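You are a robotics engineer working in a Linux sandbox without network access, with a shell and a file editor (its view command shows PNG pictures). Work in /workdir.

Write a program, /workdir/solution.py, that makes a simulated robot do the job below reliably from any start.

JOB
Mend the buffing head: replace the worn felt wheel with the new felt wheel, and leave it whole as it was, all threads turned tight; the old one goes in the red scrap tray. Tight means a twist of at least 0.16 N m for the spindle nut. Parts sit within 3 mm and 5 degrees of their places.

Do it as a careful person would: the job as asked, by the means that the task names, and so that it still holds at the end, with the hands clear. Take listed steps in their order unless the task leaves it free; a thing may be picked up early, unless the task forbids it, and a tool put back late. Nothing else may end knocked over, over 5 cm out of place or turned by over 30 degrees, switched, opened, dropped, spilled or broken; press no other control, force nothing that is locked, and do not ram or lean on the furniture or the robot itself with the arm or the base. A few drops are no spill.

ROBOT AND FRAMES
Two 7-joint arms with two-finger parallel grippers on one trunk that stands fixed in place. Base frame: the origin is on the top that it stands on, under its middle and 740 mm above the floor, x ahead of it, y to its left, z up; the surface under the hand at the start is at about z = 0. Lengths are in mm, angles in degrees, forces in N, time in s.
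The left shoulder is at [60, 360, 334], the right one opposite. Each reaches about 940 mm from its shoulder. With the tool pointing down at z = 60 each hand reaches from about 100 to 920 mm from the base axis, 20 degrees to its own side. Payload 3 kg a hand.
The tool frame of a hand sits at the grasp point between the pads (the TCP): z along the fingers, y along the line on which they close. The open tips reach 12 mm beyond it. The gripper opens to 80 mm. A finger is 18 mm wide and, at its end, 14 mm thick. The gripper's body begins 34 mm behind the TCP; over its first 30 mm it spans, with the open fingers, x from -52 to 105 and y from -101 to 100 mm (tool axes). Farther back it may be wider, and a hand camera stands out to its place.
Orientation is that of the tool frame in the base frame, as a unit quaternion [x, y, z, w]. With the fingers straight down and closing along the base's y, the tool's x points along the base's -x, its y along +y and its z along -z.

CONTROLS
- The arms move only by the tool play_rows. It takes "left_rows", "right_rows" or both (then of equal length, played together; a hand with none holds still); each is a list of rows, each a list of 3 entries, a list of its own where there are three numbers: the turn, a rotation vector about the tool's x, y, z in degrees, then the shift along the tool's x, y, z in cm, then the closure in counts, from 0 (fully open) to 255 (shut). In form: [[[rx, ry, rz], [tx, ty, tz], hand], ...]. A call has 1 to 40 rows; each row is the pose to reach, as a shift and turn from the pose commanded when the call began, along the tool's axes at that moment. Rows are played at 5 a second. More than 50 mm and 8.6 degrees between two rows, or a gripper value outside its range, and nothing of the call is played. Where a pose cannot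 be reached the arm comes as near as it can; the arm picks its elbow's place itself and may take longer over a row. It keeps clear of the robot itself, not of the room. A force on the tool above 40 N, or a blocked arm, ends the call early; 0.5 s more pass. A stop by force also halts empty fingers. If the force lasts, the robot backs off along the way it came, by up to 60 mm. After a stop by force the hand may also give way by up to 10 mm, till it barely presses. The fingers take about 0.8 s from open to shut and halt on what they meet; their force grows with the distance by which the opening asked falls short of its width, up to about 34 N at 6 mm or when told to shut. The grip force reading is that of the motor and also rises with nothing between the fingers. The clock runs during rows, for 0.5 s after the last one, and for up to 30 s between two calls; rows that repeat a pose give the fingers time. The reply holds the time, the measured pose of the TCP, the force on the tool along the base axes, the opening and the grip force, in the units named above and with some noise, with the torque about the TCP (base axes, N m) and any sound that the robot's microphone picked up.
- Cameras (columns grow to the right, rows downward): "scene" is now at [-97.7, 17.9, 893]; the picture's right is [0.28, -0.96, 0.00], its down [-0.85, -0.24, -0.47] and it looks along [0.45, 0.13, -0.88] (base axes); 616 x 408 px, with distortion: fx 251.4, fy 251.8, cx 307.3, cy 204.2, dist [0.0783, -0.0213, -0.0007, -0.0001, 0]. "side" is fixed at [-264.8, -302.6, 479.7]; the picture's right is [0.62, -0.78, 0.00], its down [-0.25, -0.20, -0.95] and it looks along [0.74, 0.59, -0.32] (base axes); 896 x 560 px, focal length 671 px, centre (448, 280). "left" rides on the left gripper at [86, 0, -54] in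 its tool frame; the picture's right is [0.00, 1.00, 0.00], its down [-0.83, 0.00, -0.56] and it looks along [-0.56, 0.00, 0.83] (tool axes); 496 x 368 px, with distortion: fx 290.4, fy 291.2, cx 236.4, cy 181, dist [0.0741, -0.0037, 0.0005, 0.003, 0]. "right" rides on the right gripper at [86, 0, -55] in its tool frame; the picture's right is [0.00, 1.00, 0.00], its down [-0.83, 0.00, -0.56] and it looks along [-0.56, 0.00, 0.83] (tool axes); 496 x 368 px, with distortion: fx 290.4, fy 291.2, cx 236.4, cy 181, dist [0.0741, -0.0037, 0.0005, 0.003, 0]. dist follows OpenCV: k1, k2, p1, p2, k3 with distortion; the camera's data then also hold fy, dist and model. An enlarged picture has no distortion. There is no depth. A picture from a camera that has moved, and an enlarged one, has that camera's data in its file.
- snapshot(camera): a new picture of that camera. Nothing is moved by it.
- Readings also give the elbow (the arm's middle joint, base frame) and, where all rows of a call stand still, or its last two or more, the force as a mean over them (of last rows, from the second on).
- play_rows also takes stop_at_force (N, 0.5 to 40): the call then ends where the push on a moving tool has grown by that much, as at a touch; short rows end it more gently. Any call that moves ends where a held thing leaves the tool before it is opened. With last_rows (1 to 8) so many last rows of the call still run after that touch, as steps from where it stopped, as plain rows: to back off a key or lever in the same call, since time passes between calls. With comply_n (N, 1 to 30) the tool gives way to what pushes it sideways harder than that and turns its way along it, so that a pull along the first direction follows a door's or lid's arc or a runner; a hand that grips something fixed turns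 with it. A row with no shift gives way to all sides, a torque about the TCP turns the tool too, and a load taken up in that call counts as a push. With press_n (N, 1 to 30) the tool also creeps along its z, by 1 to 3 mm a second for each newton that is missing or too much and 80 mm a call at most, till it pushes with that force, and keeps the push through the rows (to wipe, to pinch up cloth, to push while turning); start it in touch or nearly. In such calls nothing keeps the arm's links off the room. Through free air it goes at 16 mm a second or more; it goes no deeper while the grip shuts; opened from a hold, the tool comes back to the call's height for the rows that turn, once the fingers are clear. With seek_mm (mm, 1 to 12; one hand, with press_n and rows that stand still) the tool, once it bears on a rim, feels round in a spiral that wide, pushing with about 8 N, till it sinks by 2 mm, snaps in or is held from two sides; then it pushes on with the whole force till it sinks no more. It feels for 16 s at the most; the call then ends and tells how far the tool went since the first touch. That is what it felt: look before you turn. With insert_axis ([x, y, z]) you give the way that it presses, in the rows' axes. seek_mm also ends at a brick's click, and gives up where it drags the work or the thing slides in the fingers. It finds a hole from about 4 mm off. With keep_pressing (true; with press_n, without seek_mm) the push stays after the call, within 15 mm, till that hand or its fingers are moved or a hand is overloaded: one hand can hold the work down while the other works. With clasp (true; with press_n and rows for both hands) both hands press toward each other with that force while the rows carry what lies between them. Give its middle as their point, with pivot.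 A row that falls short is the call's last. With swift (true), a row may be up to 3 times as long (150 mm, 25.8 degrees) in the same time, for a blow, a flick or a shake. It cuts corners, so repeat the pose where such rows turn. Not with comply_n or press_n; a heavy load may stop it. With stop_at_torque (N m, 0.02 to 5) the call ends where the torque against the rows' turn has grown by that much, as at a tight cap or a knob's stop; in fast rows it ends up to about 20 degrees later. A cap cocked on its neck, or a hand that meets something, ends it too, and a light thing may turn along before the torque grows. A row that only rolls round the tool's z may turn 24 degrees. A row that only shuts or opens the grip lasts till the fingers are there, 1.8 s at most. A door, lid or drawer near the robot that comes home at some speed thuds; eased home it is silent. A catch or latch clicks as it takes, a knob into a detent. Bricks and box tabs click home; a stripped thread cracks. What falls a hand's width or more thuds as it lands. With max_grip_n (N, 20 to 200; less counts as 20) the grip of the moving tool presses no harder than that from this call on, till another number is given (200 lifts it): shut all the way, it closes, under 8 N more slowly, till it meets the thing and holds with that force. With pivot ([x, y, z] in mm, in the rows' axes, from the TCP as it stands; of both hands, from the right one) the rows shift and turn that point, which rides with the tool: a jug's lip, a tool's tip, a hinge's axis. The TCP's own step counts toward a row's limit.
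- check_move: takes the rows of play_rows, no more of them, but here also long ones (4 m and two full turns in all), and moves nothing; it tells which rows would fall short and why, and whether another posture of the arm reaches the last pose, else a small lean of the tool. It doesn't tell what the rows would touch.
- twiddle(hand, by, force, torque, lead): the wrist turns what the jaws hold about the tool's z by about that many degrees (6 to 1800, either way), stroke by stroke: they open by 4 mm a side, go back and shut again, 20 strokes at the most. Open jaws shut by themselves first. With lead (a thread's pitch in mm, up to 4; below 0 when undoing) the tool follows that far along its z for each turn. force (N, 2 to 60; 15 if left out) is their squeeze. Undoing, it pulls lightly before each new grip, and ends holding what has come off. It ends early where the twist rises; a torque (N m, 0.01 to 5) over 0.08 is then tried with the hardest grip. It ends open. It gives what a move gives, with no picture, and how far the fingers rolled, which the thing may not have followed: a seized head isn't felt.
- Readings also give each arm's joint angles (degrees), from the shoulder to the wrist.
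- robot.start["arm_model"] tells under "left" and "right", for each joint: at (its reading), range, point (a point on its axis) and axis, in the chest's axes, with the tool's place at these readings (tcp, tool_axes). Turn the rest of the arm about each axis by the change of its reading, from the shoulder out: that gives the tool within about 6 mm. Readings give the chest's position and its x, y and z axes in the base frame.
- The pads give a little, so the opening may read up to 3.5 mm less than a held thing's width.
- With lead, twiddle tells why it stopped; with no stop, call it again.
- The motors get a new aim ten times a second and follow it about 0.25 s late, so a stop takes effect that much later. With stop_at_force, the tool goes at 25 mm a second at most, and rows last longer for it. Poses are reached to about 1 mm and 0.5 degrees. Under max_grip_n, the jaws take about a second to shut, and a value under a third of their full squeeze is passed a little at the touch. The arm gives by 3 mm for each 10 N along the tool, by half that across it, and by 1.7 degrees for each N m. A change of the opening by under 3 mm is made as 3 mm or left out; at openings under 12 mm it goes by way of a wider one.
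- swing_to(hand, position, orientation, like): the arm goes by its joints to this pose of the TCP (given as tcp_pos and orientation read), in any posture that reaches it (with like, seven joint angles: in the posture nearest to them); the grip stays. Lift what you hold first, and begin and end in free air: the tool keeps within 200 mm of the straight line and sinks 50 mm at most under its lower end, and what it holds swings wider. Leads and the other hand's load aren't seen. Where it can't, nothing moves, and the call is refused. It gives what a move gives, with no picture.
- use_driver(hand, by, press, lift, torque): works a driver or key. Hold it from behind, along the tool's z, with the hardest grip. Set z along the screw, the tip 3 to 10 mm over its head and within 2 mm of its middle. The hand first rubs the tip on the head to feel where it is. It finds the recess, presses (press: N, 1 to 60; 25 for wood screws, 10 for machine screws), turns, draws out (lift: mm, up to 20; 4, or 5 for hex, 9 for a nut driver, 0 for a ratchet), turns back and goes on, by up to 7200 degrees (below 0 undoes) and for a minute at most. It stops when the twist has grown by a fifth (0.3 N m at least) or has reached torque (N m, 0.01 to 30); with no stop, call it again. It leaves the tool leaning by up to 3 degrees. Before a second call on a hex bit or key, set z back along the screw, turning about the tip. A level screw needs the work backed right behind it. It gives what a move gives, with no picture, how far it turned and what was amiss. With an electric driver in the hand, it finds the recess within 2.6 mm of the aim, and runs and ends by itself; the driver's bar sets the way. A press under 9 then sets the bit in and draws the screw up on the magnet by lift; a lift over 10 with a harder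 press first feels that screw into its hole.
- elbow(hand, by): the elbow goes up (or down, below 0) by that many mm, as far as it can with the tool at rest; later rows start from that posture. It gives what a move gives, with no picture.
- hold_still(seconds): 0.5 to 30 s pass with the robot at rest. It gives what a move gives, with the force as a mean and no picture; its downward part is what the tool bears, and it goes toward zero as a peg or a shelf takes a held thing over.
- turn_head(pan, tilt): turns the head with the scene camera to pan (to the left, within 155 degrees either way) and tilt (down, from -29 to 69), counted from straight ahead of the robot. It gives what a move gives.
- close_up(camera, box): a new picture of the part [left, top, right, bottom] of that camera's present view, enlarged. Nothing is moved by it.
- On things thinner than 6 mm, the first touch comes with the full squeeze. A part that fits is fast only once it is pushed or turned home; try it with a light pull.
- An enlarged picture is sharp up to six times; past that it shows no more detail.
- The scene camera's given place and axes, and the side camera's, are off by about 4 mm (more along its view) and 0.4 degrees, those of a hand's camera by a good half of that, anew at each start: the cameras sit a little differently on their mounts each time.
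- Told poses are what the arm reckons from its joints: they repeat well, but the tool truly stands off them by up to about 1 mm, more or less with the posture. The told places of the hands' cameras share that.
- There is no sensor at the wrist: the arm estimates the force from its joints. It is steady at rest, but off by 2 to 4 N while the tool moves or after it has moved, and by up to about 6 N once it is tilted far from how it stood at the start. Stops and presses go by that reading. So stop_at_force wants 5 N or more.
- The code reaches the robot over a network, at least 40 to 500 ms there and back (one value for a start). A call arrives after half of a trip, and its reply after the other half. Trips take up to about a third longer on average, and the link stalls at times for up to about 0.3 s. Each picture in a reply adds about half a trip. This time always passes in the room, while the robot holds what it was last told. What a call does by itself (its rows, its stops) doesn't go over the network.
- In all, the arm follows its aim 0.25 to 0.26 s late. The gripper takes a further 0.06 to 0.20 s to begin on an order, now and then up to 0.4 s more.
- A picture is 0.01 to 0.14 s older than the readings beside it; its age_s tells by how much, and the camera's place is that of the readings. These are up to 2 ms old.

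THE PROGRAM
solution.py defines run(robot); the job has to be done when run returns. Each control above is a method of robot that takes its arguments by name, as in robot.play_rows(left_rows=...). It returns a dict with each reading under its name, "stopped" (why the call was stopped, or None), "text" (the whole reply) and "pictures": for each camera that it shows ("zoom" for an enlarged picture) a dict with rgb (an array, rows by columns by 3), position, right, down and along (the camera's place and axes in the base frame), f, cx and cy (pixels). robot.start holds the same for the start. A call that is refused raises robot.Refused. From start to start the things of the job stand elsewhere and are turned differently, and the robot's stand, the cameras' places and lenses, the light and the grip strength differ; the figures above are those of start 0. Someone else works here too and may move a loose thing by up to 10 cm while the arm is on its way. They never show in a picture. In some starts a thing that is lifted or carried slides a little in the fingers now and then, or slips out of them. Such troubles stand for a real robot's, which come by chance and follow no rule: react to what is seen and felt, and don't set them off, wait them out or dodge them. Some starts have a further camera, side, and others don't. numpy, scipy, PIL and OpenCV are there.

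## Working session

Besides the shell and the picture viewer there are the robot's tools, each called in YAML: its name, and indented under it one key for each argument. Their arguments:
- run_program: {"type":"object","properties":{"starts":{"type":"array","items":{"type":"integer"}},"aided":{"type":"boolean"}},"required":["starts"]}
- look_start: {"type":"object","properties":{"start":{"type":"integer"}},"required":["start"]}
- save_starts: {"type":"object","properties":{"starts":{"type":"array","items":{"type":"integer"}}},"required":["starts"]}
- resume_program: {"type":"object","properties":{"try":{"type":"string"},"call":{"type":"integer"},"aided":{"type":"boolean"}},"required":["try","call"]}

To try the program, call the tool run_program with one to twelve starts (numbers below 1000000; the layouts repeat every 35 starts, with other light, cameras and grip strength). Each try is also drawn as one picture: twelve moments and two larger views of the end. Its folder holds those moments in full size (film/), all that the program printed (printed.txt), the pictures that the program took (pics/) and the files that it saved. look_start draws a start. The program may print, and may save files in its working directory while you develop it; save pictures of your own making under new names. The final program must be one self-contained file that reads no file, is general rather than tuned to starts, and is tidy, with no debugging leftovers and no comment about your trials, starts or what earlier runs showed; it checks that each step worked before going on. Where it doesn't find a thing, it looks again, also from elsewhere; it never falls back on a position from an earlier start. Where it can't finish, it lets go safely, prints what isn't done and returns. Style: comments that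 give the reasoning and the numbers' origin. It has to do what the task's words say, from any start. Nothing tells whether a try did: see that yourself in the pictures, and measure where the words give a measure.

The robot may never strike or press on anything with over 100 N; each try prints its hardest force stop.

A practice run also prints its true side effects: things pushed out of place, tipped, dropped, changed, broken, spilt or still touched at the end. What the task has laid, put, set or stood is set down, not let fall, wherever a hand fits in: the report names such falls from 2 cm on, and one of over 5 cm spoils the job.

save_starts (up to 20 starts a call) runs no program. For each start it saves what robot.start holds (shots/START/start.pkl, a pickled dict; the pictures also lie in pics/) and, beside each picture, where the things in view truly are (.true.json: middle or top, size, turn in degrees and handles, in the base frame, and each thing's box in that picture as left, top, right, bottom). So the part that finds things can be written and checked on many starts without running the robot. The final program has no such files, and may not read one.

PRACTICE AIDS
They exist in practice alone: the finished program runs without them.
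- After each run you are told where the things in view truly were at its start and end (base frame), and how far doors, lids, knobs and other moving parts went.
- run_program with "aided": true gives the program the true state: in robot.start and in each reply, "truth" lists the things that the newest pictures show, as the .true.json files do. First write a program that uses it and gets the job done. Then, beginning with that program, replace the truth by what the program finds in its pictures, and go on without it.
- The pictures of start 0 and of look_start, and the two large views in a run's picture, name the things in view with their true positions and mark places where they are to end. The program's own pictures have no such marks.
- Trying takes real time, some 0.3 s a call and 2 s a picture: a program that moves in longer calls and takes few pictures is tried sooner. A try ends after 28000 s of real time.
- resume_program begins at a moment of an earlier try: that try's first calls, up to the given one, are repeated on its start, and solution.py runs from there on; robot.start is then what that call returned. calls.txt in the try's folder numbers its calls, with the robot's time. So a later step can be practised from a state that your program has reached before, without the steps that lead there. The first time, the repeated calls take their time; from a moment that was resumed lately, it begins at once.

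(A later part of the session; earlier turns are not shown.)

run_program:
  starts: [72117,72101,72121,72130,72122,72102,72109,72114,72127,72133,72105,72112]

```text
start 72117: the program ran to its end; ended at 768 s after 241 calls; force stops 0; side effects: none; picture: runs/036_start72117/film.png
truly, at the start (base frame, mm): new felt wheel middle [276.0, 122.0, 10.0], turned 137.0 degrees; spacer collar middle [265.0, 260.0, 126.0], turned -90.0 degrees; cotton mop middle [265.0, 260.0, 143.0], turned -90.0 degrees; clamping flange middle [265.0, 260.0, 157.0], turned -90.0 degrees; spindle nut middle [265.0, 260.0, 169.0], turned -90.0 degrees; worn felt wheel middle [265.0, 260.0, 108.0], turned -90.0 degrees; red scrap tray top [131.0, 160.0, 4.0], turned 34.0 degrees; buffing head leaflet middle [467.0, 383.0, 133.0], turned -81.0 degrees
truly, at the end (base frame, mm): new felt wheel middle [265.0, 260.0, 108.0], turned 173.0 degrees; spacer collar middle [265.0, 260.0, 126.0], turned -90.0 degrees; cotton mop middle [265.0, 260.0, 143.0], turned -90.0 degrees; clamping flange middle [265.0, 260.0, 157.0], turned -90.0 degrees; spindle nut middle [265.0, 260.0, 169.0], turned 180.0 degrees; worn felt wheel middle [137.0, 151.0, 14.0], turned -118.0 degrees; red scrap tray top [131.0, 160.0, 4.0], turned 34.0 degrees; buffing head leaflet middle [467.0, 383.0, 133.0], turned -81.0 degrees; sunglasses leaflet middle [529.0, -430.0, 133.0], turned -90.0 degrees; lens rest middle [255.0, -630.0, 12.0], turned -90.0 degrees; black right-hand plug-in temple middle [336.0, -788.0, 79.0], turned -90.0 degrees
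The new wheel is on, the nut is tight and the worn wheel lies in the tray.

start 72101: the program ran to its end; ended at 696 s after 231 calls; force stops 0; side effects: none; picture: runs/036_start72101/film.png
truly, at the start (base frame, mm): new felt wheel middle [273.0, 8.0, 10.0], turned 54.0 degrees; spacer collar middle [365.0, 210.0, 126.0], turned -90.0 degrees; cotton mop middle [365.0, 210.0, 143.0], turned -90.0 degrees; clamping flange middle [365.0, 210.0, 157.0], turned -90.0 degrees; spindle nut middle [365.0, 210.0, 169.0], turned -90.0 degrees; worn felt wheel middle [365.0, 210.0, 108.0], turned -90.0 degrees; red scrap tray top [221.0, 274.0, 4.0], turned -104.0 degrees; buffing head leaflet middle [582.0, 107.0, 133.0], turned -95.0 degrees
truly, at the end (base frame, mm): new felt wheel middle [365.0, 210.0, 108.0], turned 86.0 degrees; spacer collar middle [365.0, 210.0, 126.0], turned -90.0 degrees; cotton mop middle [365.0, 210.0, 143.0], turned -89.0 degrees; clamping flange middle [365.0, 210.0, 157.0], turned -115.0 degrees; spindle nut middle [365.0, 210.0, 169.0], turned -170.0 degrees; worn felt wheel middle [232.0, 272.0, 14.0], turned -91.0 degrees; red scrap tray top [221.0, 274.0, 4.0], turned -104.0 degrees; sunglasses leaflet middle [629.0, -480.0, 133.0], turned -90.0 degrees; lens rest middle [355.0, -680.0, 12.0], turned -90.0 degrees; black sunglass front middle [355.0, -265.0, 24.0], turned -90.0 degrees; brown sunglass front middle [429.0, -265.0, 24.0], turned -90.0 degrees
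The new wheel is on, the nut is tight and the worn wheel lies in the tray.

start 72121: the program ran to its end; ended at 758 s after 240 calls; force stops 0; side effects: none; picture: runs/036_start72121/film.png
truly, at the start (base frame, mm): new felt wheel middle [320.0, 31.0, 10.0], turned 122.0 degrees; spacer collar middle [365.0, 260.0, 126.0], turned -90.0 degrees; cotton mop middle [365.0, 260.0, 143.0], turned -90.0 degrees; clamping flange middle [365.0, 260.0, 157.0], turned -90.0 degrees; spindle nut middle [365.0, 260.0, 169.0], turned -90.0 degrees; worn felt wheel middle [365.0, 260.0, 108.0], turned -90.0 degrees; red scrap tray top [339.0, 434.0, 4.0], turned -80.0 degrees; buffing head leaflet middle [562.0, 204.0, 133.0], turned -88.0 degrees; red scrap tray middle [339.0, 434.0, 15.0], turned -80.0 degrees
truly, at the end (base frame, mm): new felt wheel middle [365.0, 260.0, 108.0], turned 140.0 degrees; spacer collar middle [365.0, 260.0, 126.0], turned -105.0 degrees; cotton mop middle [365.0, 260.0, 143.0], turned -90.0 degrees; clamping flange middle [365.0, 260.0, 157.0], turned -90.0 degrees; spindle nut middle [365.0, 260.0, 169.0], turned 160.0 degrees; worn felt wheel middle [351.0, 435.0, 14.0], turned -42.0 degrees; red scrap tray top [339.0, 434.0, 4.0], turned -80.0 degrees; red scrap tray middle [339.0, 434.0, 15.0], turned -80.0 degrees; sunglasses leaflet middle [629.0, -430.0, 133.0], turned -90.0 degrees; lens rest middle [355.0, -630.0, 12.0], turned -90.0 degrees; black right-hand plug-in temple middle [436.0, -788.0, 79.0], turned -90.0 degrees
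The new wheel is on, the nut is tight and the worn wheel lies in the tray.

start 72130: the program ran to its end; ended at 725 s after 245 calls; force stops 0; side effects: none; picture: runs/036_start72130/film.png
truly, at the start (base frame, mm): new felt wheel middle [206.0, 114.0, 10.0], turned -112.0 degrees; spacer collar middle [365.0, 260.0, 126.0], turned -90.0 degrees; cotton mop middle [365.0, 260.0, 143.0], turned -90.0 degrees; clamping flange middle [365.0, 260.0, 157.0], turned -90.0 degrees; spindle nut middle [365.0, 260.0, 169.0], turned -90.0 degrees; worn felt wheel middle [365.0, 260.0, 108.0], turned -90.0 degrees; red scrap tray top [304.0, 471.0, 4.0], turned -124.0 degrees; buffing head leaflet middle [557.0, 231.0, 133.0], turned -103.0 degrees
truly, at the end (base frame, mm): new felt wheel middle [365.0, 260.0, 108.0], turned -100.0 degrees; spacer collar middle [365.0, 260.0, 126.0], turned -119.0 degrees; cotton mop middle [365.0, 260.0, 143.0], turned -90.0 degrees; clamping flange middle [365.0, 260.0, 157.0], turned -90.0 degrees; spindle nut middle [365.0, 260.0, 169.0], turned 156.0 degrees; worn felt wheel middle [315.0, 466.0, 14.0], turned -64.0 degrees; red scrap tray top [304.0, 471.0, 4.0], turned -124.0 degrees; sunglasses leaflet middle [629.0, -430.0, 133.0], turned -90.0 degrees; red scrap tray middle [304.0, 471.0, 15.0], turned -124.0 degrees; lens rest middle [355.0, -630.0, 12.0], turned -90.0 degrees; buffing head leaflet middle [557.0, 231.0, 133.0], turned -103.0 degrees; black right-hand plug-in temple middle [436.0, -788.0, 79.0], turned -90.0 degrees
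The new wheel is on, the nut is tight and the worn wheel lies in the tray.

start 72122: the program ran to its end; ended at 704 s after 234 calls; force stops 0; side effects: none; picture: runs/036_start72122/film.png
truly, at the start (base frame, mm): new felt wheel middle [187.0, 195.0, 10.0], turned -34.0 degrees; spacer collar middle [365.0, 210.0, 126.0], turned -90.0 degrees; cotton mop middle [365.0, 210.0, 143.0], turned -90.0 degrees; clamping flange middle [365.0, 210.0, 157.0], turned -90.0 degrees; spindle nut middle [365.0, 210.0, 169.0], turned -90.0 degrees; worn felt wheel middle [365.0, 210.0, 108.0], turned -90.0 degrees; red scrap tray top [365.0, 372.0, 4.0], turned -90.0 degrees; red scrap tray middle [365.0, 372.0, 15.0], turned -90.0 degrees; buffing head leaflet middle [595.0, 234.0, 133.0], turned -83.0 degrees
truly, at the end (base frame, mm): new felt wheel middle [365.0, 210.0, 108.0], turned -39.0 degrees; spacer collar middle [365.0, 210.0, 126.0], turned -91.0 degrees; cotton mop middle [365.0, 210.0, 143.0], turned -90.0 degrees; clamping flange middle [365.0, 210.0, 157.0], turned -90.0 degrees; spindle nut middle [365.0, 210.0, 169.0], turned 153.0 degrees; worn felt wheel middle [377.0, 372.0, 14.0], turned -61.0 degrees; red scrap tray top [365.0, 372.0, 4.0], turned -90.0 degrees; sunglasses leaflet middle [629.0, -480.0, 133.0], turned -90.0 degrees; red scrap tray middle [365.0, 372.0, 15.0], turned -90.0 degrees; lens rest middle [355.0, -680.0, 12.0], turned -90.0 degrees; black sunglass front middle [355.0, -265.0, 24.0], turned -90.0 degrees; brown sunglass front middle [429.0, -265.0, 24.0], turned -90.0 degrees
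The new wheel is on, the nut is tight and the worn wheel lies in the tray.

start 72102: the program ran to its end; ended at 761 s after 231 calls; force stops 0; side effects: none; picture: runs/036_start72102/film.png
truly, at the start (base frame, mm): new felt wheel middle [430.0, 29.0, 10.0], turned 131.0 degrees; spacer collar middle [365.0, 210.0, 126.0], turned -90.0 degrees; cotton mop middle [365.0, 210.0, 143.0], turned -90.0 degrees; clamping flange middle [365.0, 210.0, 157.0], turned -90.0 degrees; spindle nut middle [365.0, 210.0, 169.0], turned -90.0 degrees; worn felt wheel middle [365.0, 210.0, 108.0], turned -90.0 degrees; red scrap tray top [314.0, 439.0, 4.0], turned -95.0 degrees; buffing head leaflet middle [606.0, 95.0, 133.0], turned -89.0 degrees; red scrap tray middle [314.0, 439.0, 15.0], turned -95.0 degrees
truly, at the end (base frame, mm): new felt wheel middle [365.0, 210.0, 108.0], turned -108.0 degrees; spacer collar middle [365.0, 210.0, 126.0], turned -93.0 degrees; cotton mop middle [365.0, 210.0, 143.0], turned -90.0 degrees; clamping flange middle [365.0, 210.0, 157.0], turned -89.0 degrees; spindle nut middle [365.0, 210.0, 169.0], turned 177.0 degrees; worn felt wheel middle [325.0, 438.0, 14.0], turned -62.0 degrees; red scrap tray top [314.0, 439.0, 4.0], turned -95.0 degrees; sunglasses leaflet middle [629.0, -480.0, 133.0], turned -90.0 degrees; red scrap tray middle [314.0, 439.0, 15.0], turned -95.0 degrees; lens rest middle [355.0, -680.0, 12.0], turned -90.0 degrees; black sunglass front middle [355.0, -265.0, 24.0], turned -90.0 degrees; brown sunglass front middle [429.0, -265.0, 24.0], turned -90.0 degrees
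The new wheel is on, the nut is tight and the worn wheel lies in the tray.

start 72109: the program ran to its end; ended at 809 s after 240 calls; force stops 0; side effects: none; picture: runs/036_start72109/film.png
truly, at the start (base frame, mm): new felt wheel middle [353.0, 55.0, 10.0], turned 128.0 degrees; spacer collar middle [365.0, 210.0, 126.0], turned -90.0 degrees; cotton mop middle [365.0, 210.0, 143.0], turned -90.0 degrees; clamping flange middle [365.0, 210.0, 157.0], turned -90.0 degrees; spindle nut middle [365.0, 210.0, 169.0], turned -90.0 degrees; worn felt wheel middle [365.0, 210.0, 108.0], turned -90.0 degrees; red scrap tray top [392.0, 453.0, 4.0], turned -74.0 degrees; buffing head leaflet middle [585.0, 113.0, 133.0], turned -88.0 degrees
truly, at the end (base frame, mm): new felt wheel middle [365.0, 210.0, 108.0], turned 148.0 degrees; spacer collar middle [365.0, 210.0, 126.0], turned -120.0 degrees; cotton mop middle [365.0, 210.0, 143.0], turned -133.0 degrees; clamping flange middle [365.0, 210.0, 157.0], turned -106.0 degrees; spindle nut middle [365.0, 210.0, 169.0], turned 169.0 degrees; worn felt wheel middle [395.0, 453.0, 14.0], turned -49.0 degrees; red scrap tray top [392.0, 453.0, 4.0], turned -74.0 degrees; red scrap tray middle [392.0, 453.0, 15.0], turned -74.0 degrees; sunglasses leaflet middle [629.0, -480.0, 133.0], turned -90.0 degrees; lens rest middle [355.0, -680.0, 12.0], turned -90.0 degrees; black sunglass front middle [355.0, -265.0, 24.0], turned -90.0 degrees; brown sunglass front middle [429.0, -265.0, 24.0], turned -90.0 degrees
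The new wheel is on, the nut is tight and the worn wheel lies in the tray.

start 72114: the program ran to its end; ended at 785 s after 239 calls; force stops 0; side effects: none; picture: runs/036_start72114/film.png
truly, at the start (base frame, mm): new felt wheel middle [303.0, 4.0, 10.0], turned 34.0 degrees; spacer collar middle [365.0, 210.0, 126.0], turned -90.0 degrees; cotton mop middle [365.0, 210.0, 143.0], turned -90.0 degrees; clamping flange middle [365.0, 210.0, 157.0], turned -90.0 degrees; spindle nut middle [365.0, 210.0, 169.0], turned -90.0 degrees; worn felt wheel middle [365.0, 210.0, 108.0], turned -90.0 degrees; red scrap tray top [314.0, 407.0, 4.0], turned -80.0 degrees; buffing head leaflet middle [552.0, 139.0, 133.0], turned -101.0 degrees; red scrap tray middle [314.0, 407.0, 15.0], turned -80.0 degrees
truly, at the end (base frame, mm): new felt wheel middle [365.0, 210.0, 108.0], turned 18.0 degrees; spacer collar middle [365.0, 210.0, 126.0], turned -74.0 degrees; cotton mop middle [365.0, 210.0, 143.0], turned -89.0 degrees; clamping flange middle [365.0, 210.0, 157.0], turned -134.0 degrees; spindle nut middle [365.0, 210.0, 169.0], turned 160.0 degrees; worn felt wheel middle [326.0, 408.0, 14.0], turned -37.0 degrees; red scrap tray top [314.0, 407.0, 4.0], turned -80.0 degrees; sunglasses leaflet middle [629.0, -480.0, 133.0], turned -90.0 degrees; red scrap tray middle [314.0, 407.0, 15.0], turned -80.0 degrees; lens rest middle [355.0, -680.0, 12.0], turned -90.0 degrees; black sunglass front middle [355.0, -265.0, 24.0], turned -90.0 degrees; brown sunglass front middle [429.0, -265.0, 24.0], turned -90.0 degrees
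The new wheel is on, the nut is tight and the worn wheel lies in the tray.

start 72127: the program ran to its end; ended at 684 s after 230 calls; force stops 0; side effects: none; picture: runs/036_start72127/film.png
truly, at the start (base frame, mm): new felt wheel middle [318.0, 17.0, 10.0], turned -48.0 degrees; spacer collar middle [365.0, 210.0, 126.0], turned -90.0 degrees; cotton mop middle [365.0, 210.0, 143.0], turned -90.0 degrees; clamping flange middle [365.0, 210.0, 157.0], turned -90.0 degrees; spindle nut middle [365.0, 210.0, 169.0], turned -90.0 degrees; worn felt wheel middle [365.0, 210.0, 108.0], turned -90.0 degrees; red scrap tray top [275.0, 353.0, 4.0], turned -70.0 degrees; buffing head leaflet middle [593.0, 241.0, 133.0], turned -83.0 degrees
truly, at the end (base frame, mm): new felt wheel middle [365.0, 210.0, 108.0], turned -22.0 degrees; spacer collar middle [365.0, 210.0, 126.0], turned -88.0 degrees; cotton mop middle [365.0, 210.0, 143.0], turned -91.0 degrees; clamping flange middle [365.0, 210.0, 157.0], turned -105.0 degrees; spindle nut middle [365.0, 210.0, 169.0], turned 169.0 degrees; worn felt wheel middle [286.0, 357.0, 14.0], turned -34.0 degrees; red scrap tray top [275.0, 353.0, 4.0], turned -70.0 degrees; sunglasses leaflet middle [629.0, -480.0, 133.0], turned -90.0 degrees; red scrap tray middle [275.0, 353.0, 15.0], turned -70.0 degrees; lens rest middle [355.0, -680.0, 12.0], turned -90.0 degrees; black sunglass front middle [355.0, -265.0, 24.0], turned -90.0 degrees; brown sunglass front middle [429.0, -265.0, 24.0], turned -90.0 degrees; buffing head leaflet middle [593.0, 241.0, 133.0], turned -83.0 degrees
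The new wheel is on, the nut is tight and the worn wheel lies in the tray.

start 72133: the program ran to its end; ended at 679 s after 230 calls; force stops 0; side effects: none; picture: runs/036_start72133/film.png
truly, at the start (base frame, mm): new felt wheel middle [355.0, 36.0, 10.0], turned -63.0 degrees; spacer collar middle [365.0, 210.0, 126.0], turned -90.0 degrees; cotton mop middle [365.0, 210.0, 143.0], turned -90.0 degrees; clamping flange middle [365.0, 210.0, 157.0], turned -90.0 degrees; spindle nut middle [365.0, 210.0, 169.0], turned -90.0 degrees; worn felt wheel middle [365.0, 210.0, 108.0], turned -90.0 degrees; red scrap tray top [278.0, 381.0, 4.0], turned -126.0 degrees; buffing head leaflet middle [613.0, 133.0, 133.0], turned -95.0 degrees; red scrap tray middle [278.0, 381.0, 15.0], turned -126.0 degrees
truly, at the end (base frame, mm): new felt wheel middle [365.0, 210.0, 108.0], turned 19.0 degrees; spacer collar middle [365.0, 210.0, 126.0], turned -90.0 degrees; cotton mop middle [365.0, 210.0, 143.0], turned -91.0 degrees; clamping flange middle [365.0, 210.0, 157.0], turned -89.0 degrees; spindle nut middle [365.0, 210.0, 169.0], turned 172.0 degrees; worn felt wheel middle [288.0, 374.0, 14.0], turned -90.0 degrees; red scrap tray top [278.0, 381.0, 4.0], turned -126.0 degrees; sunglasses leaflet middle [629.0, -480.0, 133.0], turned -90.0 degrees; red scrap tray middle [278.0, 381.0, 15.0], turned -126.0 degrees; lens rest middle [355.0, -680.0, 12.0], turned -90.0 degrees; black sunglass front middle [355.0, -265.0, 24.0], turned -90.0 degrees; brown sunglass front middle [429.0, -265.0, 24.0], turned -90.0 degrees
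The new wheel is on, the nut is tight and the worn wheel lies in the tray.

start 72105: the program ran to its end; ended at 714 s after 230 calls; force stops 0; side effects: none; picture: runs/036_start72105/film.png
truly, at the start (base frame, mm): new felt wheel middle [431.0, 18.0, 10.0], turned -96.0 degrees; spacer collar middle [365.0, 210.0, 126.0], turned -90.0 degrees; cotton mop middle [365.0, 210.0, 143.0], turned -90.0 degrees; clamping flange middle [365.0, 210.0, 157.0], turned -90.0 degrees; spindle nut middle [365.0, 210.0, 169.0], turned -90.0 degrees; worn felt wheel middle [365.0, 210.0, 108.0], turned -90.0 degrees; red scrap tray top [334.0, 413.0, 4.0], turned -69.0 degrees; buffing head leaflet middle [621.0, 139.0, 133.0], turned -92.0 degrees; red scrap tray middle [334.0, 413.0, 15.0], turned -69.0 degrees
truly, at the end (base frame, mm): new felt wheel middle [365.0, 210.0, 108.0], turned 11.0 degrees; spacer collar middle [365.0, 210.0, 126.0], turned -101.0 degrees; cotton mop middle [365.0, 210.0, 143.0], turned -89.0 degrees; clamping flange middle [365.0, 210.0, 157.0], turned -90.0 degrees; spindle nut middle [365.0, 210.0, 169.0], turned 166.0 degrees; worn felt wheel middle [345.0, 419.0, 14.0], turned -56.0 degrees; red scrap tray top [334.0, 413.0, 4.0], turned -69.0 degrees; sunglasses leaflet middle [629.0, -480.0, 133.0], turned -90.0 degrees; red scrap tray middle [334.0, 413.0, 15.0], turned -69.0 degrees; lens rest middle [355.0, -680.0, 12.0], turned -90.0 degrees; black sunglass front middle [355.0, -265.0, 24.0], turned -90.0 degrees; brown sunglass front middle [429.0, -265.0, 24.0], turned -90.0 degrees
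The new wheel is on, the nut is tight and the worn wheel lies in the tray.

start 72112: the program ran to its end; ended at 737 s after 240 calls; force stops 0; side effects: none; picture: runs/036_start72112/film.png
truly, at the start (base frame, mm): new felt wheel middle [358.0, 83.0, 10.0], turned -39.0 degrees; spacer collar middle [365.0, 210.0, 126.0], turned -90.0 degrees; cotton mop middle [365.0, 210.0, 143.0], turned -90.0 degrees; clamping flange middle [365.0, 210.0, 157.0], turned -90.0 degrees; spindle nut middle [365.0, 210.0, 169.0], turned -90.0 degrees; worn felt wheel middle [365.0, 210.0, 108.0], turned -90.0 degrees; red scrap tray top [337.0, 400.0, 4.0], turned -68.0 degrees; buffing head leaflet middle [572.0, 255.0, 133.0], turned -83.0 degrees; red scrap tray middle [337.0, 400.0, 15.0], turned -68.0 degrees
truly, at the end (base frame, mm): new felt wheel middle [365.0, 210.0, 108.0], turned 7.0 degrees; spacer collar middle [365.0, 210.0, 126.0], turned -93.0 degrees; cotton mop middle [365.0, 210.0, 143.0], turned -90.0 degrees; clamping flange middle [365.0, 210.0, 157.0], turned -89.0 degrees; spindle nut middle [365.0, 210.0, 169.0], turned 156.0 degrees; worn felt wheel middle [349.0, 404.0, 14.0], turned -40.0 degrees; red scrap tray top [337.0, 400.0, 4.0], turned -68.0 degrees; sunglasses leaflet middle [629.0, -480.0, 133.0], turned -90.0 degrees; red scrap tray middle [337.0, 400.0, 15.0], turned -68.0 degrees; buffing head leaflet middle [572.0, 255.0, 133.0], turned -83.0 degrees; lens rest middle [355.0, -680.0, 12.0], turned -90.0 degrees; black sunglass front middle [355.0, -265.0, 24.0], turned -90.0 degrees; brown sunglass front middle [429.0, -265.0, 24.0], turned -90.0 degrees
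The new wheel is on, the nut is tight and the worn wheel lies in the tray.
```

```bash
cd /workdir && ls runs/036_start72117; grep -n twiddle runs/036_start72117/calls.txt | cut -c1-300; for d in runs/036_*; do echo "$d $(grep twiddle $d/calls.txt | tail -1 | cut -c1-260)"; done; cmp solution.py old/clean3.py && echo same
```

```text
calls.txt
film
film.png
pics
printed.txt
solution.py
16:16 100.6 s twiddle
24:24 189.3 s twiddle
32:32 234.8 s twiddle
214:214 634.3 s twiddle
221:221 708.4 s twiddle
228:228 744.4 s twiddle
runs/036_start72101 221 680.1 s twiddle
runs/036_start72102 221 743.4 s twiddle
runs/036_start72105 220 699.0 s twiddle
runs/036_start72109 229 787.0 s twiddle
runs/036_start72112 229 718.3 s twiddle
runs/036_start72114 229 770.0 s twiddle
runs/036_start72117 228 744.4 s twiddle
runs/036_start72121 229 740.5 s twiddle
runs/036_start72122 221 684.1 s twiddle
runs/036_start72127 220 671.1 s twiddle
runs/036_start72130 234 708.7 s twiddle
runs/036_start72133 220 665.3 s twiddle
same
```

View /workdir/runs/036_start72117/film.png

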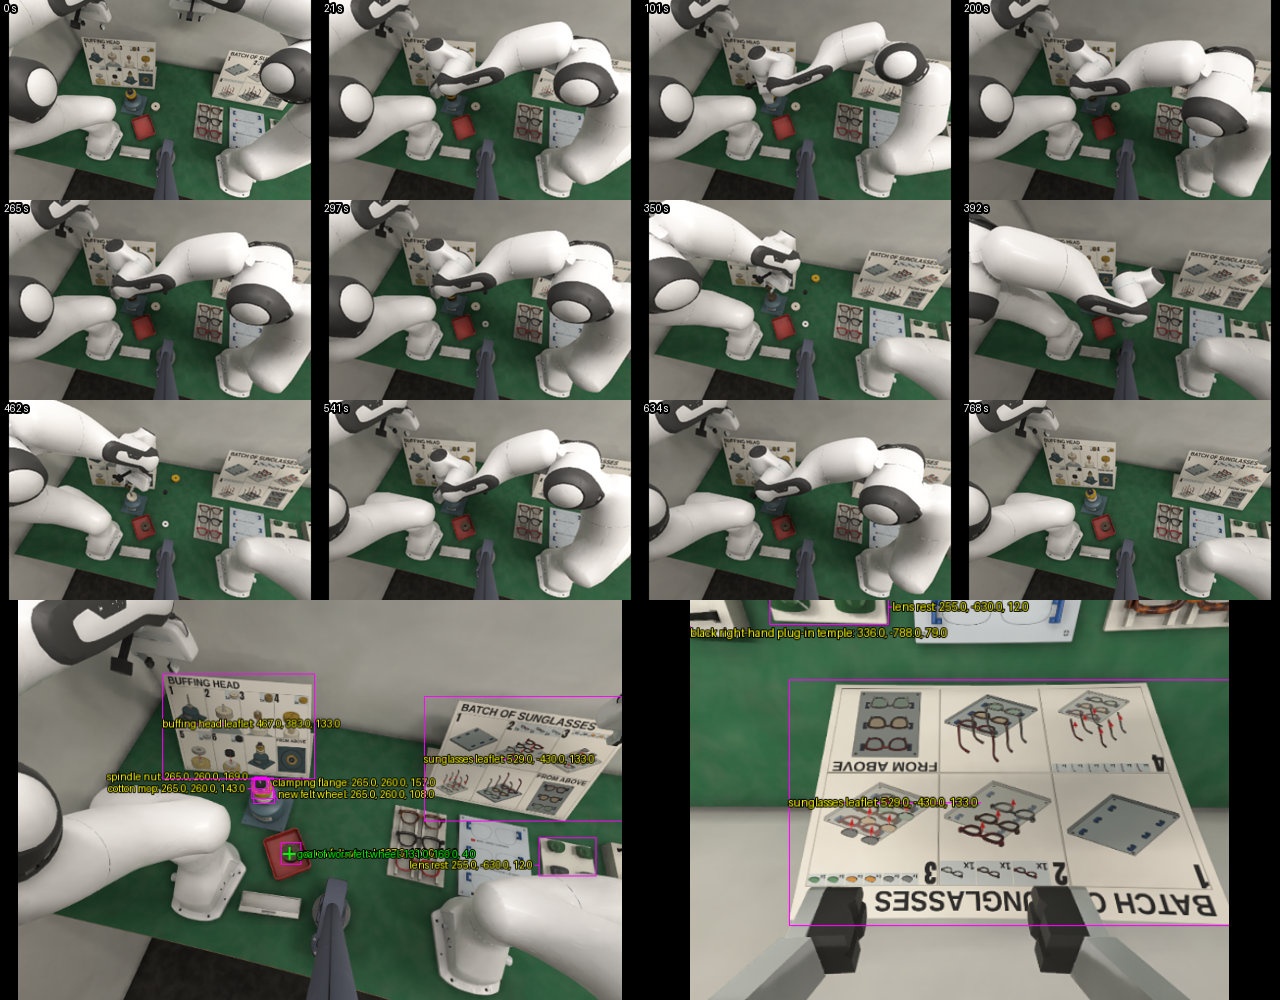

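```bash
cd /workdir && for d in runs/036_*; do echo -n "$(grep -c twiddle $d/calls.txt) "; done; echo; grep -h "twiddle" runs/035_start71077/log.txt | cut -c1-260
```

```text
6 6 6 6 6 6 6 6 6 6 6 6 
   #14 twiddle {'by': -1800, 'lead': -1.25} {'stopped': None, 't': 98.0, 'fingers rolled': -941.0, 'strokes': 7} tcp [364.6, 210.3, 179.8] w 48.4 J [12, 45, 60, 102, -46, 61, -194]
   #22 twiddle {'by': -1800, 'lead': -1.25} {'stopped': None, 't': 179.2, 'fingers rolled': -940.0, 'strokes': 6} tcp [364.8, 209.9, 182.2] w 48.0 J [16, 40, 53, 103, -39, 57, -196]
   #30 twiddle {'by': -1800, 'lead': -1.25} {'stopped': 'it has come off its thread and is still held', 't': 215.9, 'fingers rolled': -400.0, 'strokes': 3} tcp [364.2, 210.0, 187.9] w 31.3 J [22, 35, 45, 103, -30, 54, -201]
   #253 twiddle {'by': 1800, 'lead': 1.25, 'torque': 0.45} {'stopped': None, 't': 648.0, 'fingers rolled': 1000.0, 'strokes': 7} tcp [364.7, 210.0, 179.4] w 47.7 J [56, 27, 6, 104, -4, 49, 104]
   #260 twiddle {'by': 1800, 'lead': 1.25, 'torque': 0.45} {'stopped': None, 't': 722.4, 'fingers rolled': 1000.0, 'strokes': 7} tcp [364.7, 210.0, 175.6] w 47.7 J [57, 27, 5, 105, -3, 47, 102]
   #267 twiddle {'by': 1800, 'lead': 1.25, 'torque': 0.45} {'stopped': 'the twist at the wrist rose to the torque asked for', 't': 757.5, 'fingers rolled': 154.0, 'strokes': 4} tcp [364.8, 209.9, 175.5] w 49.0 J [34, 31, 31, 104, -20, 50, -49]
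```

run_program:
  starts: [83300,83338,83374,83411,83447,83483,83520,83556,83593,83630,83666,83703]

```text
start 83300: the program ran to its end; ended at 793 s after 276 calls; force stops 0; side effects: none; picture: runs/037_start83300/film.png
truly, at the start (base frame, mm): new felt wheel middle [278.0, 64.0, 10.0], turned 58.0 degrees; spacer collar middle [365.0, 210.0, 126.0], turned -90.0 degrees; cotton mop middle [365.0, 210.0, 143.0], turned -90.0 degrees; clamping flange middle [365.0, 210.0, 157.0], turned -90.0 degrees; spindle nut middle [365.0, 210.0, 169.0], turned -90.0 degrees; worn felt wheel middle [365.0, 210.0, 108.0], turned -90.0 degrees; red scrap tray top [309.0, 380.0, 4.0], turned -57.0 degrees; buffing head leaflet middle [586.0, 186.0, 133.0], turned -100.0 degrees; red scrap tray middle [309.0, 380.0, 15.0], turned -57.0 degrees
truly, at the end (base frame, mm): new felt wheel middle [365.0, 210.0, 108.0], turned 84.0 degrees; spacer collar middle [365.0, 210.0, 126.0], turned -166.0 degrees; cotton mop middle [365.0, 210.0, 143.0], turned 5.0 degrees; clamping flange middle [365.0, 210.0, 157.0], turned -96.0 degrees; spindle nut middle [365.0, 210.0, 169.0], turned 157.0 degrees; worn felt wheel middle [321.0, 386.0, 14.0], turned -29.0 degrees; red scrap tray top [309.0, 380.0, 4.0], turned -57.0 degrees; sunglasses leaflet middle [629.0, -480.0, 133.0], turned -90.0 degrees; red scrap tray middle [309.0, 380.0, 15.0], turned -57.0 degrees; lens rest middle [355.0, -680.0, 12.0], turned -90.0 degrees; black sunglass front middle [355.0, -265.0, 24.0], turned -90.0 degrees; brown sunglass front middle [429.0, -265.0, 24.0], turned -90.0 degrees
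The new wheel is on, the nut is tight and the worn wheel lies in the tray.

start 83338: the program ran to its end; ended at 708 s after 240 calls; force stops 0; side effects: none; picture: runs/037_start83338/film.png
truly, at the start (base frame, mm): new felt wheel middle [221.0, 169.0, 10.0], turned 82.0 degrees; spacer collar middle [365.0, 210.0, 126.0], turned -90.0 degrees; cotton mop middle [365.0, 210.0, 143.0], turned -90.0 degrees; clamping flange middle [365.0, 210.0, 157.0], turned -90.0 degrees; spindle nut middle [365.0, 210.0, 169.0], turned -90.0 degrees; worn felt wheel middle [365.0, 210.0, 108.0], turned -90.0 degrees; red scrap tray top [357.0, 416.0, 4.0], turned -66.0 degrees; buffing head leaflet middle [597.0, 219.0, 133.0], turned -94.0 degrees
truly, at the end (base frame, mm): new felt wheel middle [365.0, 210.0, 108.0], turned 151.0 degrees; spacer collar middle [365.0, 210.0, 126.0], turned -90.0 degrees; cotton mop middle [365.0, 210.0, 143.0], turned -90.0 degrees; clamping flange middle [365.0, 210.0, 157.0], turned -90.0 degrees; spindle nut middle [365.0, 210.0, 169.0], turned 166.0 degrees; worn felt wheel middle [366.0, 419.0, 14.0], turned -53.0 degrees; red scrap tray top [357.0, 416.0, 4.0], turned -66.0 degrees; sunglasses leaflet middle [629.0, -480.0, 133.0], turned -90.0 degrees; red scrap tray middle [357.0, 416.0, 15.0], turned -66.0 degrees; lens rest middle [355.0, -680.0, 12.0], turned -90.0 degrees; black sunglass front middle [355.0, -265.0, 24.0], turned -90.0 degrees; brown sunglass front middle [429.0, -265.0, 24.0], turned -90.0 degrees
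The new wheel is on, the nut is tight and the worn wheel lies in the tray.

start 83374: the program ran to its end; ended at 772 s after 263 calls; force stops 0; side effects: none; picture: runs/037_start83374/film.png
truly, at the start (base frame, mm): new felt wheel middle [249.0, 88.0, 10.0], turned 88.0 degrees; spacer collar middle [365.0, 210.0, 126.0], turned -90.0 degrees; cotton mop middle [365.0, 210.0, 143.0], turned -90.0 degrees; clamping flange middle [365.0, 210.0, 157.0], turned -90.0 degrees; spindle nut middle [365.0, 210.0, 169.0], turned -90.0 degrees; worn felt wheel middle [365.0, 210.0, 108.0], turned -90.0 degrees; red scrap tray top [259.0, 353.0, 4.0], turned -128.0 degrees; buffing head leaflet middle [554.0, 135.0, 133.0], turned -96.0 degrees
truly, at the end (base frame, mm): new felt wheel middle [365.0, 210.0, 108.0], turned 94.0 degrees; spacer collar middle [365.0, 210.0, 126.0], turned -91.0 degrees; cotton mop middle [365.0, 210.0, 143.0], turned -104.0 degrees; clamping flange middle [365.0, 210.0, 157.0], turned -91.0 degrees; spindle nut middle [365.0, 210.0, 169.0], turned 165.0 degrees; worn felt wheel middle [267.0, 347.0, 14.0], turned -83.0 degrees; red scrap tray top [259.0, 353.0, 4.0], turned -128.0 degrees; sunglasses leaflet middle [629.0, -480.0, 133.0], turned -90.0 degrees; red scrap tray middle [259.0, 353.0, 15.0], turned -128.0 degrees; lens rest middle [355.0, -680.0, 12.0], turned -90.0 degrees; black sunglass front middle [355.0, -265.0, 24.0], turned -90.0 degrees; brown sunglass front middle [429.0, -265.0, 24.0], turned -90.0 degrees
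cotton mop: it has left the jaws; trying again
The new wheel is on, the nut is tight and the worn wheel lies in the tray.

start 83411: the program ran to its end; ended at 755 s after 263 calls; force stops 0; side effects: none; picture: runs/037_start83411/film.png
truly, at the start (base frame, mm): new felt wheel middle [263.0, -5.0, 10.0], turned -39.0 degrees; spacer collar middle [365.0, 210.0, 126.0], turned -90.0 degrees; cotton mop middle [365.0, 210.0, 143.0], turned -90.0 degrees; clamping flange middle [365.0, 210.0, 157.0], turned -90.0 degrees; spindle nut middle [365.0, 210.0, 169.0], turned -90.0 degrees; worn felt wheel middle [365.0, 210.0, 108.0], turned -90.0 degrees; red scrap tray top [294.0, 420.0, 4.0], turned -128.0 degrees; buffing head leaflet middle [603.0, 116.0, 133.0], turned -98.0 degrees
truly, at the end (base frame, mm): new felt wheel middle [365.0, 210.0, 108.0], turned -5.0 degrees; spacer collar middle [365.0, 210.0, 126.0], turned -94.0 degrees; cotton mop middle [365.0, 210.0, 143.0], turned -90.0 degrees; clamping flange middle [365.0, 210.0, 157.0], turned -89.0 degrees; spindle nut middle [365.0, 210.0, 169.0], turned -178.0 degrees; worn felt wheel middle [304.0, 412.0, 14.0], turned -87.0 degrees; red scrap tray top [294.0, 420.0, 4.0], turned -128.0 degrees; sunglasses leaflet middle [629.0, -480.0, 133.0], turned -90.0 degrees; red scrap tray middle [294.0, 420.0, 15.0], turned -128.0 degrees; lens rest middle [355.0, -680.0, 12.0], turned -90.0 degrees; black sunglass front middle [355.0, -265.0, 24.0], turned -90.0 degrees; brown sunglass front middle [429.0, -265.0, 24.0], turned -90.0 degrees
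spindle nut: the jaws shut to 0 mm, which isn't its width; trying again
spindle nut: it has left the jaws; trying again
The new wheel is on, the nut is tight and the worn wheel lies in the tray.

start 83447: the program ran to its end; ended at 749 s after 265 calls; force stops 0; side effects: none; picture: runs/037_start83447/film.png
truly, at the start (base frame, mm): new felt wheel middle [221.0, 83.0, 10.0], turned 65.0 degrees; spacer collar middle [365.0, 210.0, 126.0], turned -90.0 degrees; cotton mop middle [365.0, 210.0, 143.0], turned -90.0 degrees; clamping flange middle [365.0, 210.0, 157.0], turned -90.0 degrees; spindle nut middle [365.0, 210.0, 169.0], turned -90.0 degrees; worn felt wheel middle [365.0, 210.0, 108.0], turned -90.0 degrees; red scrap tray top [283.0, 383.0, 4.0], turned -113.0 degrees; buffing head leaflet middle [556.0, 156.0, 133.0], turned -98.0 degrees; red scrap tray middle [283.0, 383.0, 15.0], turned -113.0 degrees
truly, at the end (base frame, mm): new felt wheel middle [365.0, 210.0, 108.0], turned 84.0 degrees; spacer collar middle [365.0, 210.0, 126.0], turned 2.0 degrees; cotton mop middle [365.0, 210.0, 143.0], turned -90.0 degrees; clamping flange middle [365.0, 210.0, 157.0], turned -90.0 degrees; spindle nut middle [365.0, 210.0, 169.0], turned 173.0 degrees; worn felt wheel middle [296.0, 378.0, 14.0], turned -57.0 degrees; red scrap tray top [283.0, 383.0, 4.0], turned -113.0 degrees; sunglasses leaflet middle [629.0, -480.0, 133.0], turned -90.0 degrees; red scrap tray middle [283.0, 383.0, 15.0], turned -113.0 degrees; lens rest middle [355.0, -680.0, 12.0], turned -90.0 degrees; black sunglass front middle [355.0, -265.0, 24.0], turned -90.0 degrees; brown sunglass front middle [429.0, -265.0, 24.0], turned -90.0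 degrees
spacer collar: it has left the jaws; trying again
The new wheel is on, the nut is tight and the worn wheel lies in the tray.

start 83483: the program ran to its end; ended at 779 s after 233 calls; force stops 0; side effects: none; picture: runs/037_start83483/film.png
truly, at the start (base frame, mm): new felt wheel middle [324.0, -19.0, 10.0], turned -54.0 degrees; spacer collar middle [365.0, 210.0, 126.0], turned -90.0 degrees; cotton mop middle [365.0, 210.0, 143.0], turned -90.0 degrees; clamping flange middle [365.0, 210.0, 157.0], turned -90.0 degrees; spindle nut middle [365.0, 210.0, 169.0], turned -90.0 degrees; worn felt wheel middle [365.0, 210.0, 108.0], turned -90.0 degrees; red scrap tray top [284.0, 435.0, 4.0], turned -90.0 degrees; buffing head leaflet middle [587.0, 143.0, 133.0], turned -97.0 degrees; red scrap tray middle [284.0, 435.0, 15.0], turned -90.0 degrees
truly, at the end (base frame, mm): new felt wheel middle [365.0, 210.0, 108.0], turned -24.0 degrees; spacer collar middle [365.0, 210.0, 126.0], turned -90.0 degrees; cotton mop middle [365.0, 210.0, 143.0], turned -91.0 degrees; clamping flange middle [365.0, 210.0, 157.0], turned -74.0 degrees; spindle nut middle [365.0, 210.0, 169.0], turned -171.0 degrees; worn felt wheel middle [296.0, 434.0, 14.0], turned -61.0 degrees; red scrap tray top [284.0, 435.0, 4.0], turned -90.0 degrees; sunglasses leaflet middle [629.0, -480.0, 133.0], turned -90.0 degrees; red scrap tray middle [284.0, 435.0, 15.0], turned -90.0 degrees; lens rest middle [355.0, -680.0, 12.0], turned -90.0 degrees; black sunglass front middle [355.0, -265.0, 24.0], turned -90.0 degrees; brown sunglass front middle [429.0, -265.0, 24.0], turned -90.0 degrees
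The new wheel is on, the nut is tight and the worn wheel lies in the tray.

start 83520: the program ran to its end; ended at 883 s after 293 calls; force stops 0; side effects: none; picture: runs/037_start83520/film.png
truly, at the start (base frame, mm): new felt wheel middle [368.0, 75.0, 10.0], turned -173.0 degrees; spacer collar middle [365.0, 210.0, 126.0], turned -90.0 degrees; cotton mop middle [365.0, 210.0, 143.0], turned -90.0 degrees; clamping flange middle [365.0, 210.0, 157.0], turned -90.0 degrees; spindle nut middle [365.0, 210.0, 169.0], turned -90.0 degrees; worn felt wheel middle [365.0, 210.0, 108.0], turned -90.0 degrees; red scrap tray top [334.0, 409.0, 4.0], turned -121.0 degrees; red scrap tray middle [334.0, 409.0, 15.0], turned -121.0 degrees; buffing head leaflet middle [599.0, 159.0, 133.0], turned -82.0 degrees
truly, at the end (base frame, mm): new felt wheel middle [365.0, 210.0, 108.0], turned -92.0 degrees; spacer collar middle [365.0, 210.0, 126.0], turned -91.0 degrees; cotton mop middle [365.0, 210.0, 143.0], turned -100.0 degrees; clamping flange middle [365.0, 210.0, 157.0], turned -105.0 degrees; spindle nut middle [365.0, 210.0, 169.0], turned -174.0 degrees; worn felt wheel middle [343.0, 403.0, 14.0], turned -86.0 degrees; red scrap tray top [334.0, 409.0, 4.0], turned -121.0 degrees; sunglasses leaflet middle [629.0, -480.0, 133.0], turned -90.0 degrees; red scrap tray middle [334.0, 409.0, 15.0], turned -121.0 degrees; lens rest middle [355.0, -680.0, 12.0], turned -90.0 degrees; black sunglass front middle [355.0, -265.0, 24.0], turned -90.0 degrees; brown sunglass front middle [429.0, -265.0, 24.0], turned -90.0 degrees
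new felt wheel: it has left the jaws; trying again
The new wheel is on, the nut is tight and the worn wheel lies in the tray.

start 83556: the program ran to its end; ended at 729 s after 245 calls; force stops 0; side effects: none; picture: runs/037_start83556/film.png
truly, at the start (base frame, mm): new felt wheel middle [352.0, 33.0, 10.0], turned -46.0 degrees; spacer collar middle [365.0, 210.0, 126.0], turned -90.0 degrees; cotton mop middle [365.0, 210.0, 143.0], turned -90.0 degrees; clamping flange middle [365.0, 210.0, 157.0], turned -90.0 degrees; spindle nut middle [365.0, 210.0, 169.0], turned -90.0 degrees; worn felt wheel middle [365.0, 210.0, 108.0], turned -90.0 degrees; red scrap tray top [369.0, 454.0, 4.0], turned -71.0 degrees
truly, at the end (base frame, mm): new felt wheel middle [365.0, 210.0, 108.0], turned -20.0 degrees; spacer collar middle [365.0, 210.0, 126.0], turned -90.0 degrees; cotton mop middle [365.0, 210.0, 143.0], turned -91.0 degrees; clamping flange middle [365.0, 210.0, 157.0], turned -91.0 degrees; spindle nut middle [365.0, 210.0, 169.0], turned -167.0 degrees; worn felt wheel middle [371.0, 457.0, 14.0], turned -47.0 degrees; red scrap tray top [369.0, 454.0, 4.0], turned -71.0 degrees; sunglasses leaflet middle [629.0, -480.0, 133.0], turned -90.0 degrees; red scrap tray middle [369.0, 454.0, 15.0], turned -71.0 degrees; buffing head leaflet middle [588.0, 332.0, 133.0], turned -92.0 degrees; lens rest middle [355.0, -680.0, 12.0], turned -90.0 degrees; black sunglass front middle [355.0, -265.0, 24.0], turned -90.0 degrees; brown sunglass front middle [429.0, -265.0, 24.0], turned -90.0 degrees
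The new wheel is on, the nut is tight and the worn wheel lies in the tray.

start 83593: the program ran to its end; ended at 788 s after 245 calls; force stops 0; side effects: none; picture: runs/037_start83593/film.png
truly, at the start (base frame, mm): new felt wheel middle [258.0, 49.0, 10.0], turned 144.0 degrees; spacer collar middle [365.0, 210.0, 126.0], turned -90.0 degrees; cotton mop middle [365.0, 210.0, 143.0], turned -90.0 degrees; clamping flange middle [365.0, 210.0, 157.0], turned -90.0 degrees; spindle nut middle [365.0, 210.0, 169.0], turned -90.0 degrees; worn felt wheel middle [365.0, 210.0, 108.0], turned -90.0 degrees; red scrap tray top [384.0, 393.0, 4.0], turned -100.0 degrees; red scrap tray middle [384.0, 393.0, 15.0], turned -100.0 degrees; buffing head leaflet middle [601.0, 285.0, 133.0], turned -84.0 degrees
truly, at the end (base frame, mm): new felt wheel middle [365.0, 210.0, 108.0], turned 175.0 degrees; spacer collar middle [365.0, 210.0, 126.0], turned 140.0 degrees; cotton mop middle [365.0, 210.0, 143.0], turned -89.0 degrees; clamping flange middle [365.0, 210.0, 157.0], turned -90.0 degrees; spindle nut middle [365.0, 210.0, 169.0], turned 175.0 degrees; worn felt wheel middle [395.0, 392.0, 14.0], turned -59.0 degrees; red scrap tray top [384.0, 393.0, 4.0], turned -100.0 degrees; sunglasses leaflet middle [629.0, -480.0, 133.0], turned -90.0 degrees; red scrap tray middle [384.0, 393.0, 15.0], turned -100.0 degrees; buffing head leaflet middle [601.0, 285.0, 133.0], turned -84.0 degrees; lens rest middle [355.0, -680.0, 12.0], turned -90.0 degrees; black sunglass front middle [355.0, -265.0, 24.0], turned -90.0 degrees; brown sunglass front middle [429.0, -265.0, 24.0], turned -90.0 degrees
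The new wheel is on, the nut is tight and the worn wheel lies in the tray.

start 83630: the program ran to its end; ended at 862 s after 268 calls; force stops 0; side effects: none; picture: runs/037_start83630/film.png
truly, at the start (base frame, mm): new felt wheel middle [301.0, 86.0, 10.0], turned -136.0 degrees; spacer collar middle [365.0, 210.0, 126.0], turned -90.0 degrees; cotton mop middle [365.0, 210.0, 143.0], turned -90.0 degrees; clamping flange middle [365.0, 210.0, 157.0], turned -90.0 degrees; spindle nut middle [365.0, 210.0, 169.0], turned -90.0 degrees; worn felt wheel middle [365.0, 210.0, 108.0], turned -90.0 degrees; red scrap tray top [364.0, 399.0, 4.0], turned -105.0 degrees; buffing head leaflet middle [601.0, 292.0, 133.0], turned -83.0 degrees; red scrap tray middle [364.0, 399.0, 15.0], turned -105.0 degrees
truly, at the end (base frame, mm): new felt wheel middle [365.0, 210.0, 108.0], turned -82.0 degrees; spacer collar middle [365.0, 210.0, 126.0], turned -97.0 degrees; cotton mop middle [365.0, 210.0, 143.0], turned -103.0 degrees; clamping flange middle [365.0, 210.0, 157.0], turned -99.0 degrees; spindle nut middle [365.0, 210.0, 169.0], turned 168.0 degrees; worn felt wheel middle [374.0, 397.0, 14.0], turned -82.0 degrees; red scrap tray top [364.0, 399.0, 4.0], turned -105.0 degrees; sunglasses leaflet middle [629.0, -480.0, 133.0], turned -90.0 degrees; red scrap tray middle [364.0, 399.0, 15.0], turned -105.0 degrees; buffing head leaflet middle [601.0, 292.0, 133.0], turned -83.0 degrees; lens rest middle [355.0, -680.0, 12.0], turned -90.0 degrees; black sunglass front middle [355.0, -265.0, 24.0], turned -90.0 degrees; brown sunglass front middle [429.0, -265.0, 24.0], turned -90.0 degrees
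spacer collar: it has left the jaws; trying again
The new wheel is on, the nut is tight and the worn wheel lies in the tray.

start 83666: the program ran to its end; ended at 689 s after 233 calls; force stops 0; side effects: none; picture: runs/037_start83666/film.png
truly, at the start (base frame, mm): new felt wheel middle [327.0, 69.0, 10.0], turned 103.0 degrees; spacer collar middle [365.0, 210.0, 126.0], turned -90.0 degrees; cotton mop middle [365.0, 210.0, 143.0], turned -90.0 degrees; clamping flange middle [365.0, 210.0, 157.0], turned -90.0 degrees; spindle nut middle [365.0, 210.0, 169.0], turned -90.0 degrees; worn felt wheel middle [365.0, 210.0, 108.0], turned -90.0 degrees; red scrap tray top [355.0, 417.0, 4.0], turned -82.0 degrees; buffing head leaflet middle [581.0, 252.0, 133.0], turned -101.0 degrees
truly, at the end (base frame, mm): new felt wheel middle [365.0, 210.0, 108.0], turned 169.0 degrees; spacer collar middle [365.0, 210.0, 126.0], turned -116.0 degrees; cotton mop middle [365.0, 210.0, 143.0], turned -99.0 degrees; clamping flange middle [365.0, 210.0, 157.0], turned -90.0 degrees; spindle nut middle [365.0, 210.0, 169.0], turned 169.0 degrees; worn felt wheel middle [366.0, 418.0, 14.0], turned -52.0 degrees; red scrap tray top [355.0, 417.0, 4.0], turned -82.0 degrees; sunglasses leaflet middle [629.0, -480.0, 133.0], turned -90.0 degrees; red scrap tray middle [355.0, 417.0, 15.0], turned -82.0 degrees; buffing head leaflet middle [581.0, 252.0, 133.0], turned -101.0 degrees; lens rest middle [355.0, -680.0, 12.0], turned -90.0 degrees; black sunglass front middle [355.0, -265.0, 24.0], turned -90.0 degrees; brown sunglass front middle [429.0, -265.0, 24.0], turned -90.0 degrees
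spacer collar: it has left the jaws; trying again
The new wheel is on, the nut is tight and the worn wheel lies in the tray.

start 83703: the program ran to its end; ended at 734 s after 240 calls; force stops 0; side effects: none; picture: runs/037_start83703/film.png
truly, at the start (base frame, mm): new felt wheel middle [270.0, 72.0, 10.0], turned 11.0 degrees; spacer collar middle [365.0, 210.0, 126.0], turned -90.0 degrees; cotton mop middle [365.0, 210.0, 143.0], turned -90.0 degrees; clamping flange middle [365.0, 210.0, 157.0], turned -90.0 degrees; spindle nut middle [365.0, 210.0, 169.0], turned -90.0 degrees; worn felt wheel middle [365.0, 210.0, 108.0], turned -90.0 degrees; red scrap tray top [350.0, 425.0, 4.0], turned -118.0 degrees; buffing head leaflet middle [615.0, 108.0, 133.0], turned -90.0 degrees; red scrap tray middle [350.0, 425.0, 15.0], turned -118.0 degrees
truly, at the end (base frame, mm): new felt wheel middle [365.0, 210.0, 108.0], turned 83.0 degrees; spacer collar middle [365.0, 210.0, 126.0], turned -90.0 degrees; cotton mop middle [365.0, 210.0, 143.0], turned -90.0 degrees; clamping flange middle [365.0, 210.0, 157.0], turned -122.0 degrees; spindle nut middle [365.0, 210.0, 169.0], turned 170.0 degrees; worn felt wheel middle [362.0, 419.0, 14.0], turned -83.0 degrees; red scrap tray top [350.0, 425.0, 4.0], turned -118.0 degrees; sunglasses leaflet middle [629.0, -480.0, 133.0], turned -90.0 degrees; red scrap tray middle [350.0, 425.0, 15.0], turned -118.0 degrees; lens rest middle [355.0, -680.0, 12.0], turned -90.0 degrees; black sunglass front middle [355.0, -265.0, 24.0], turned -90.0 degrees; brown sunglass front middle [429.0, -265.0, 24.0], turned -90.0 degrees
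The new wheel is on, the nut is tight and the worn wheel lies in the tray.
```

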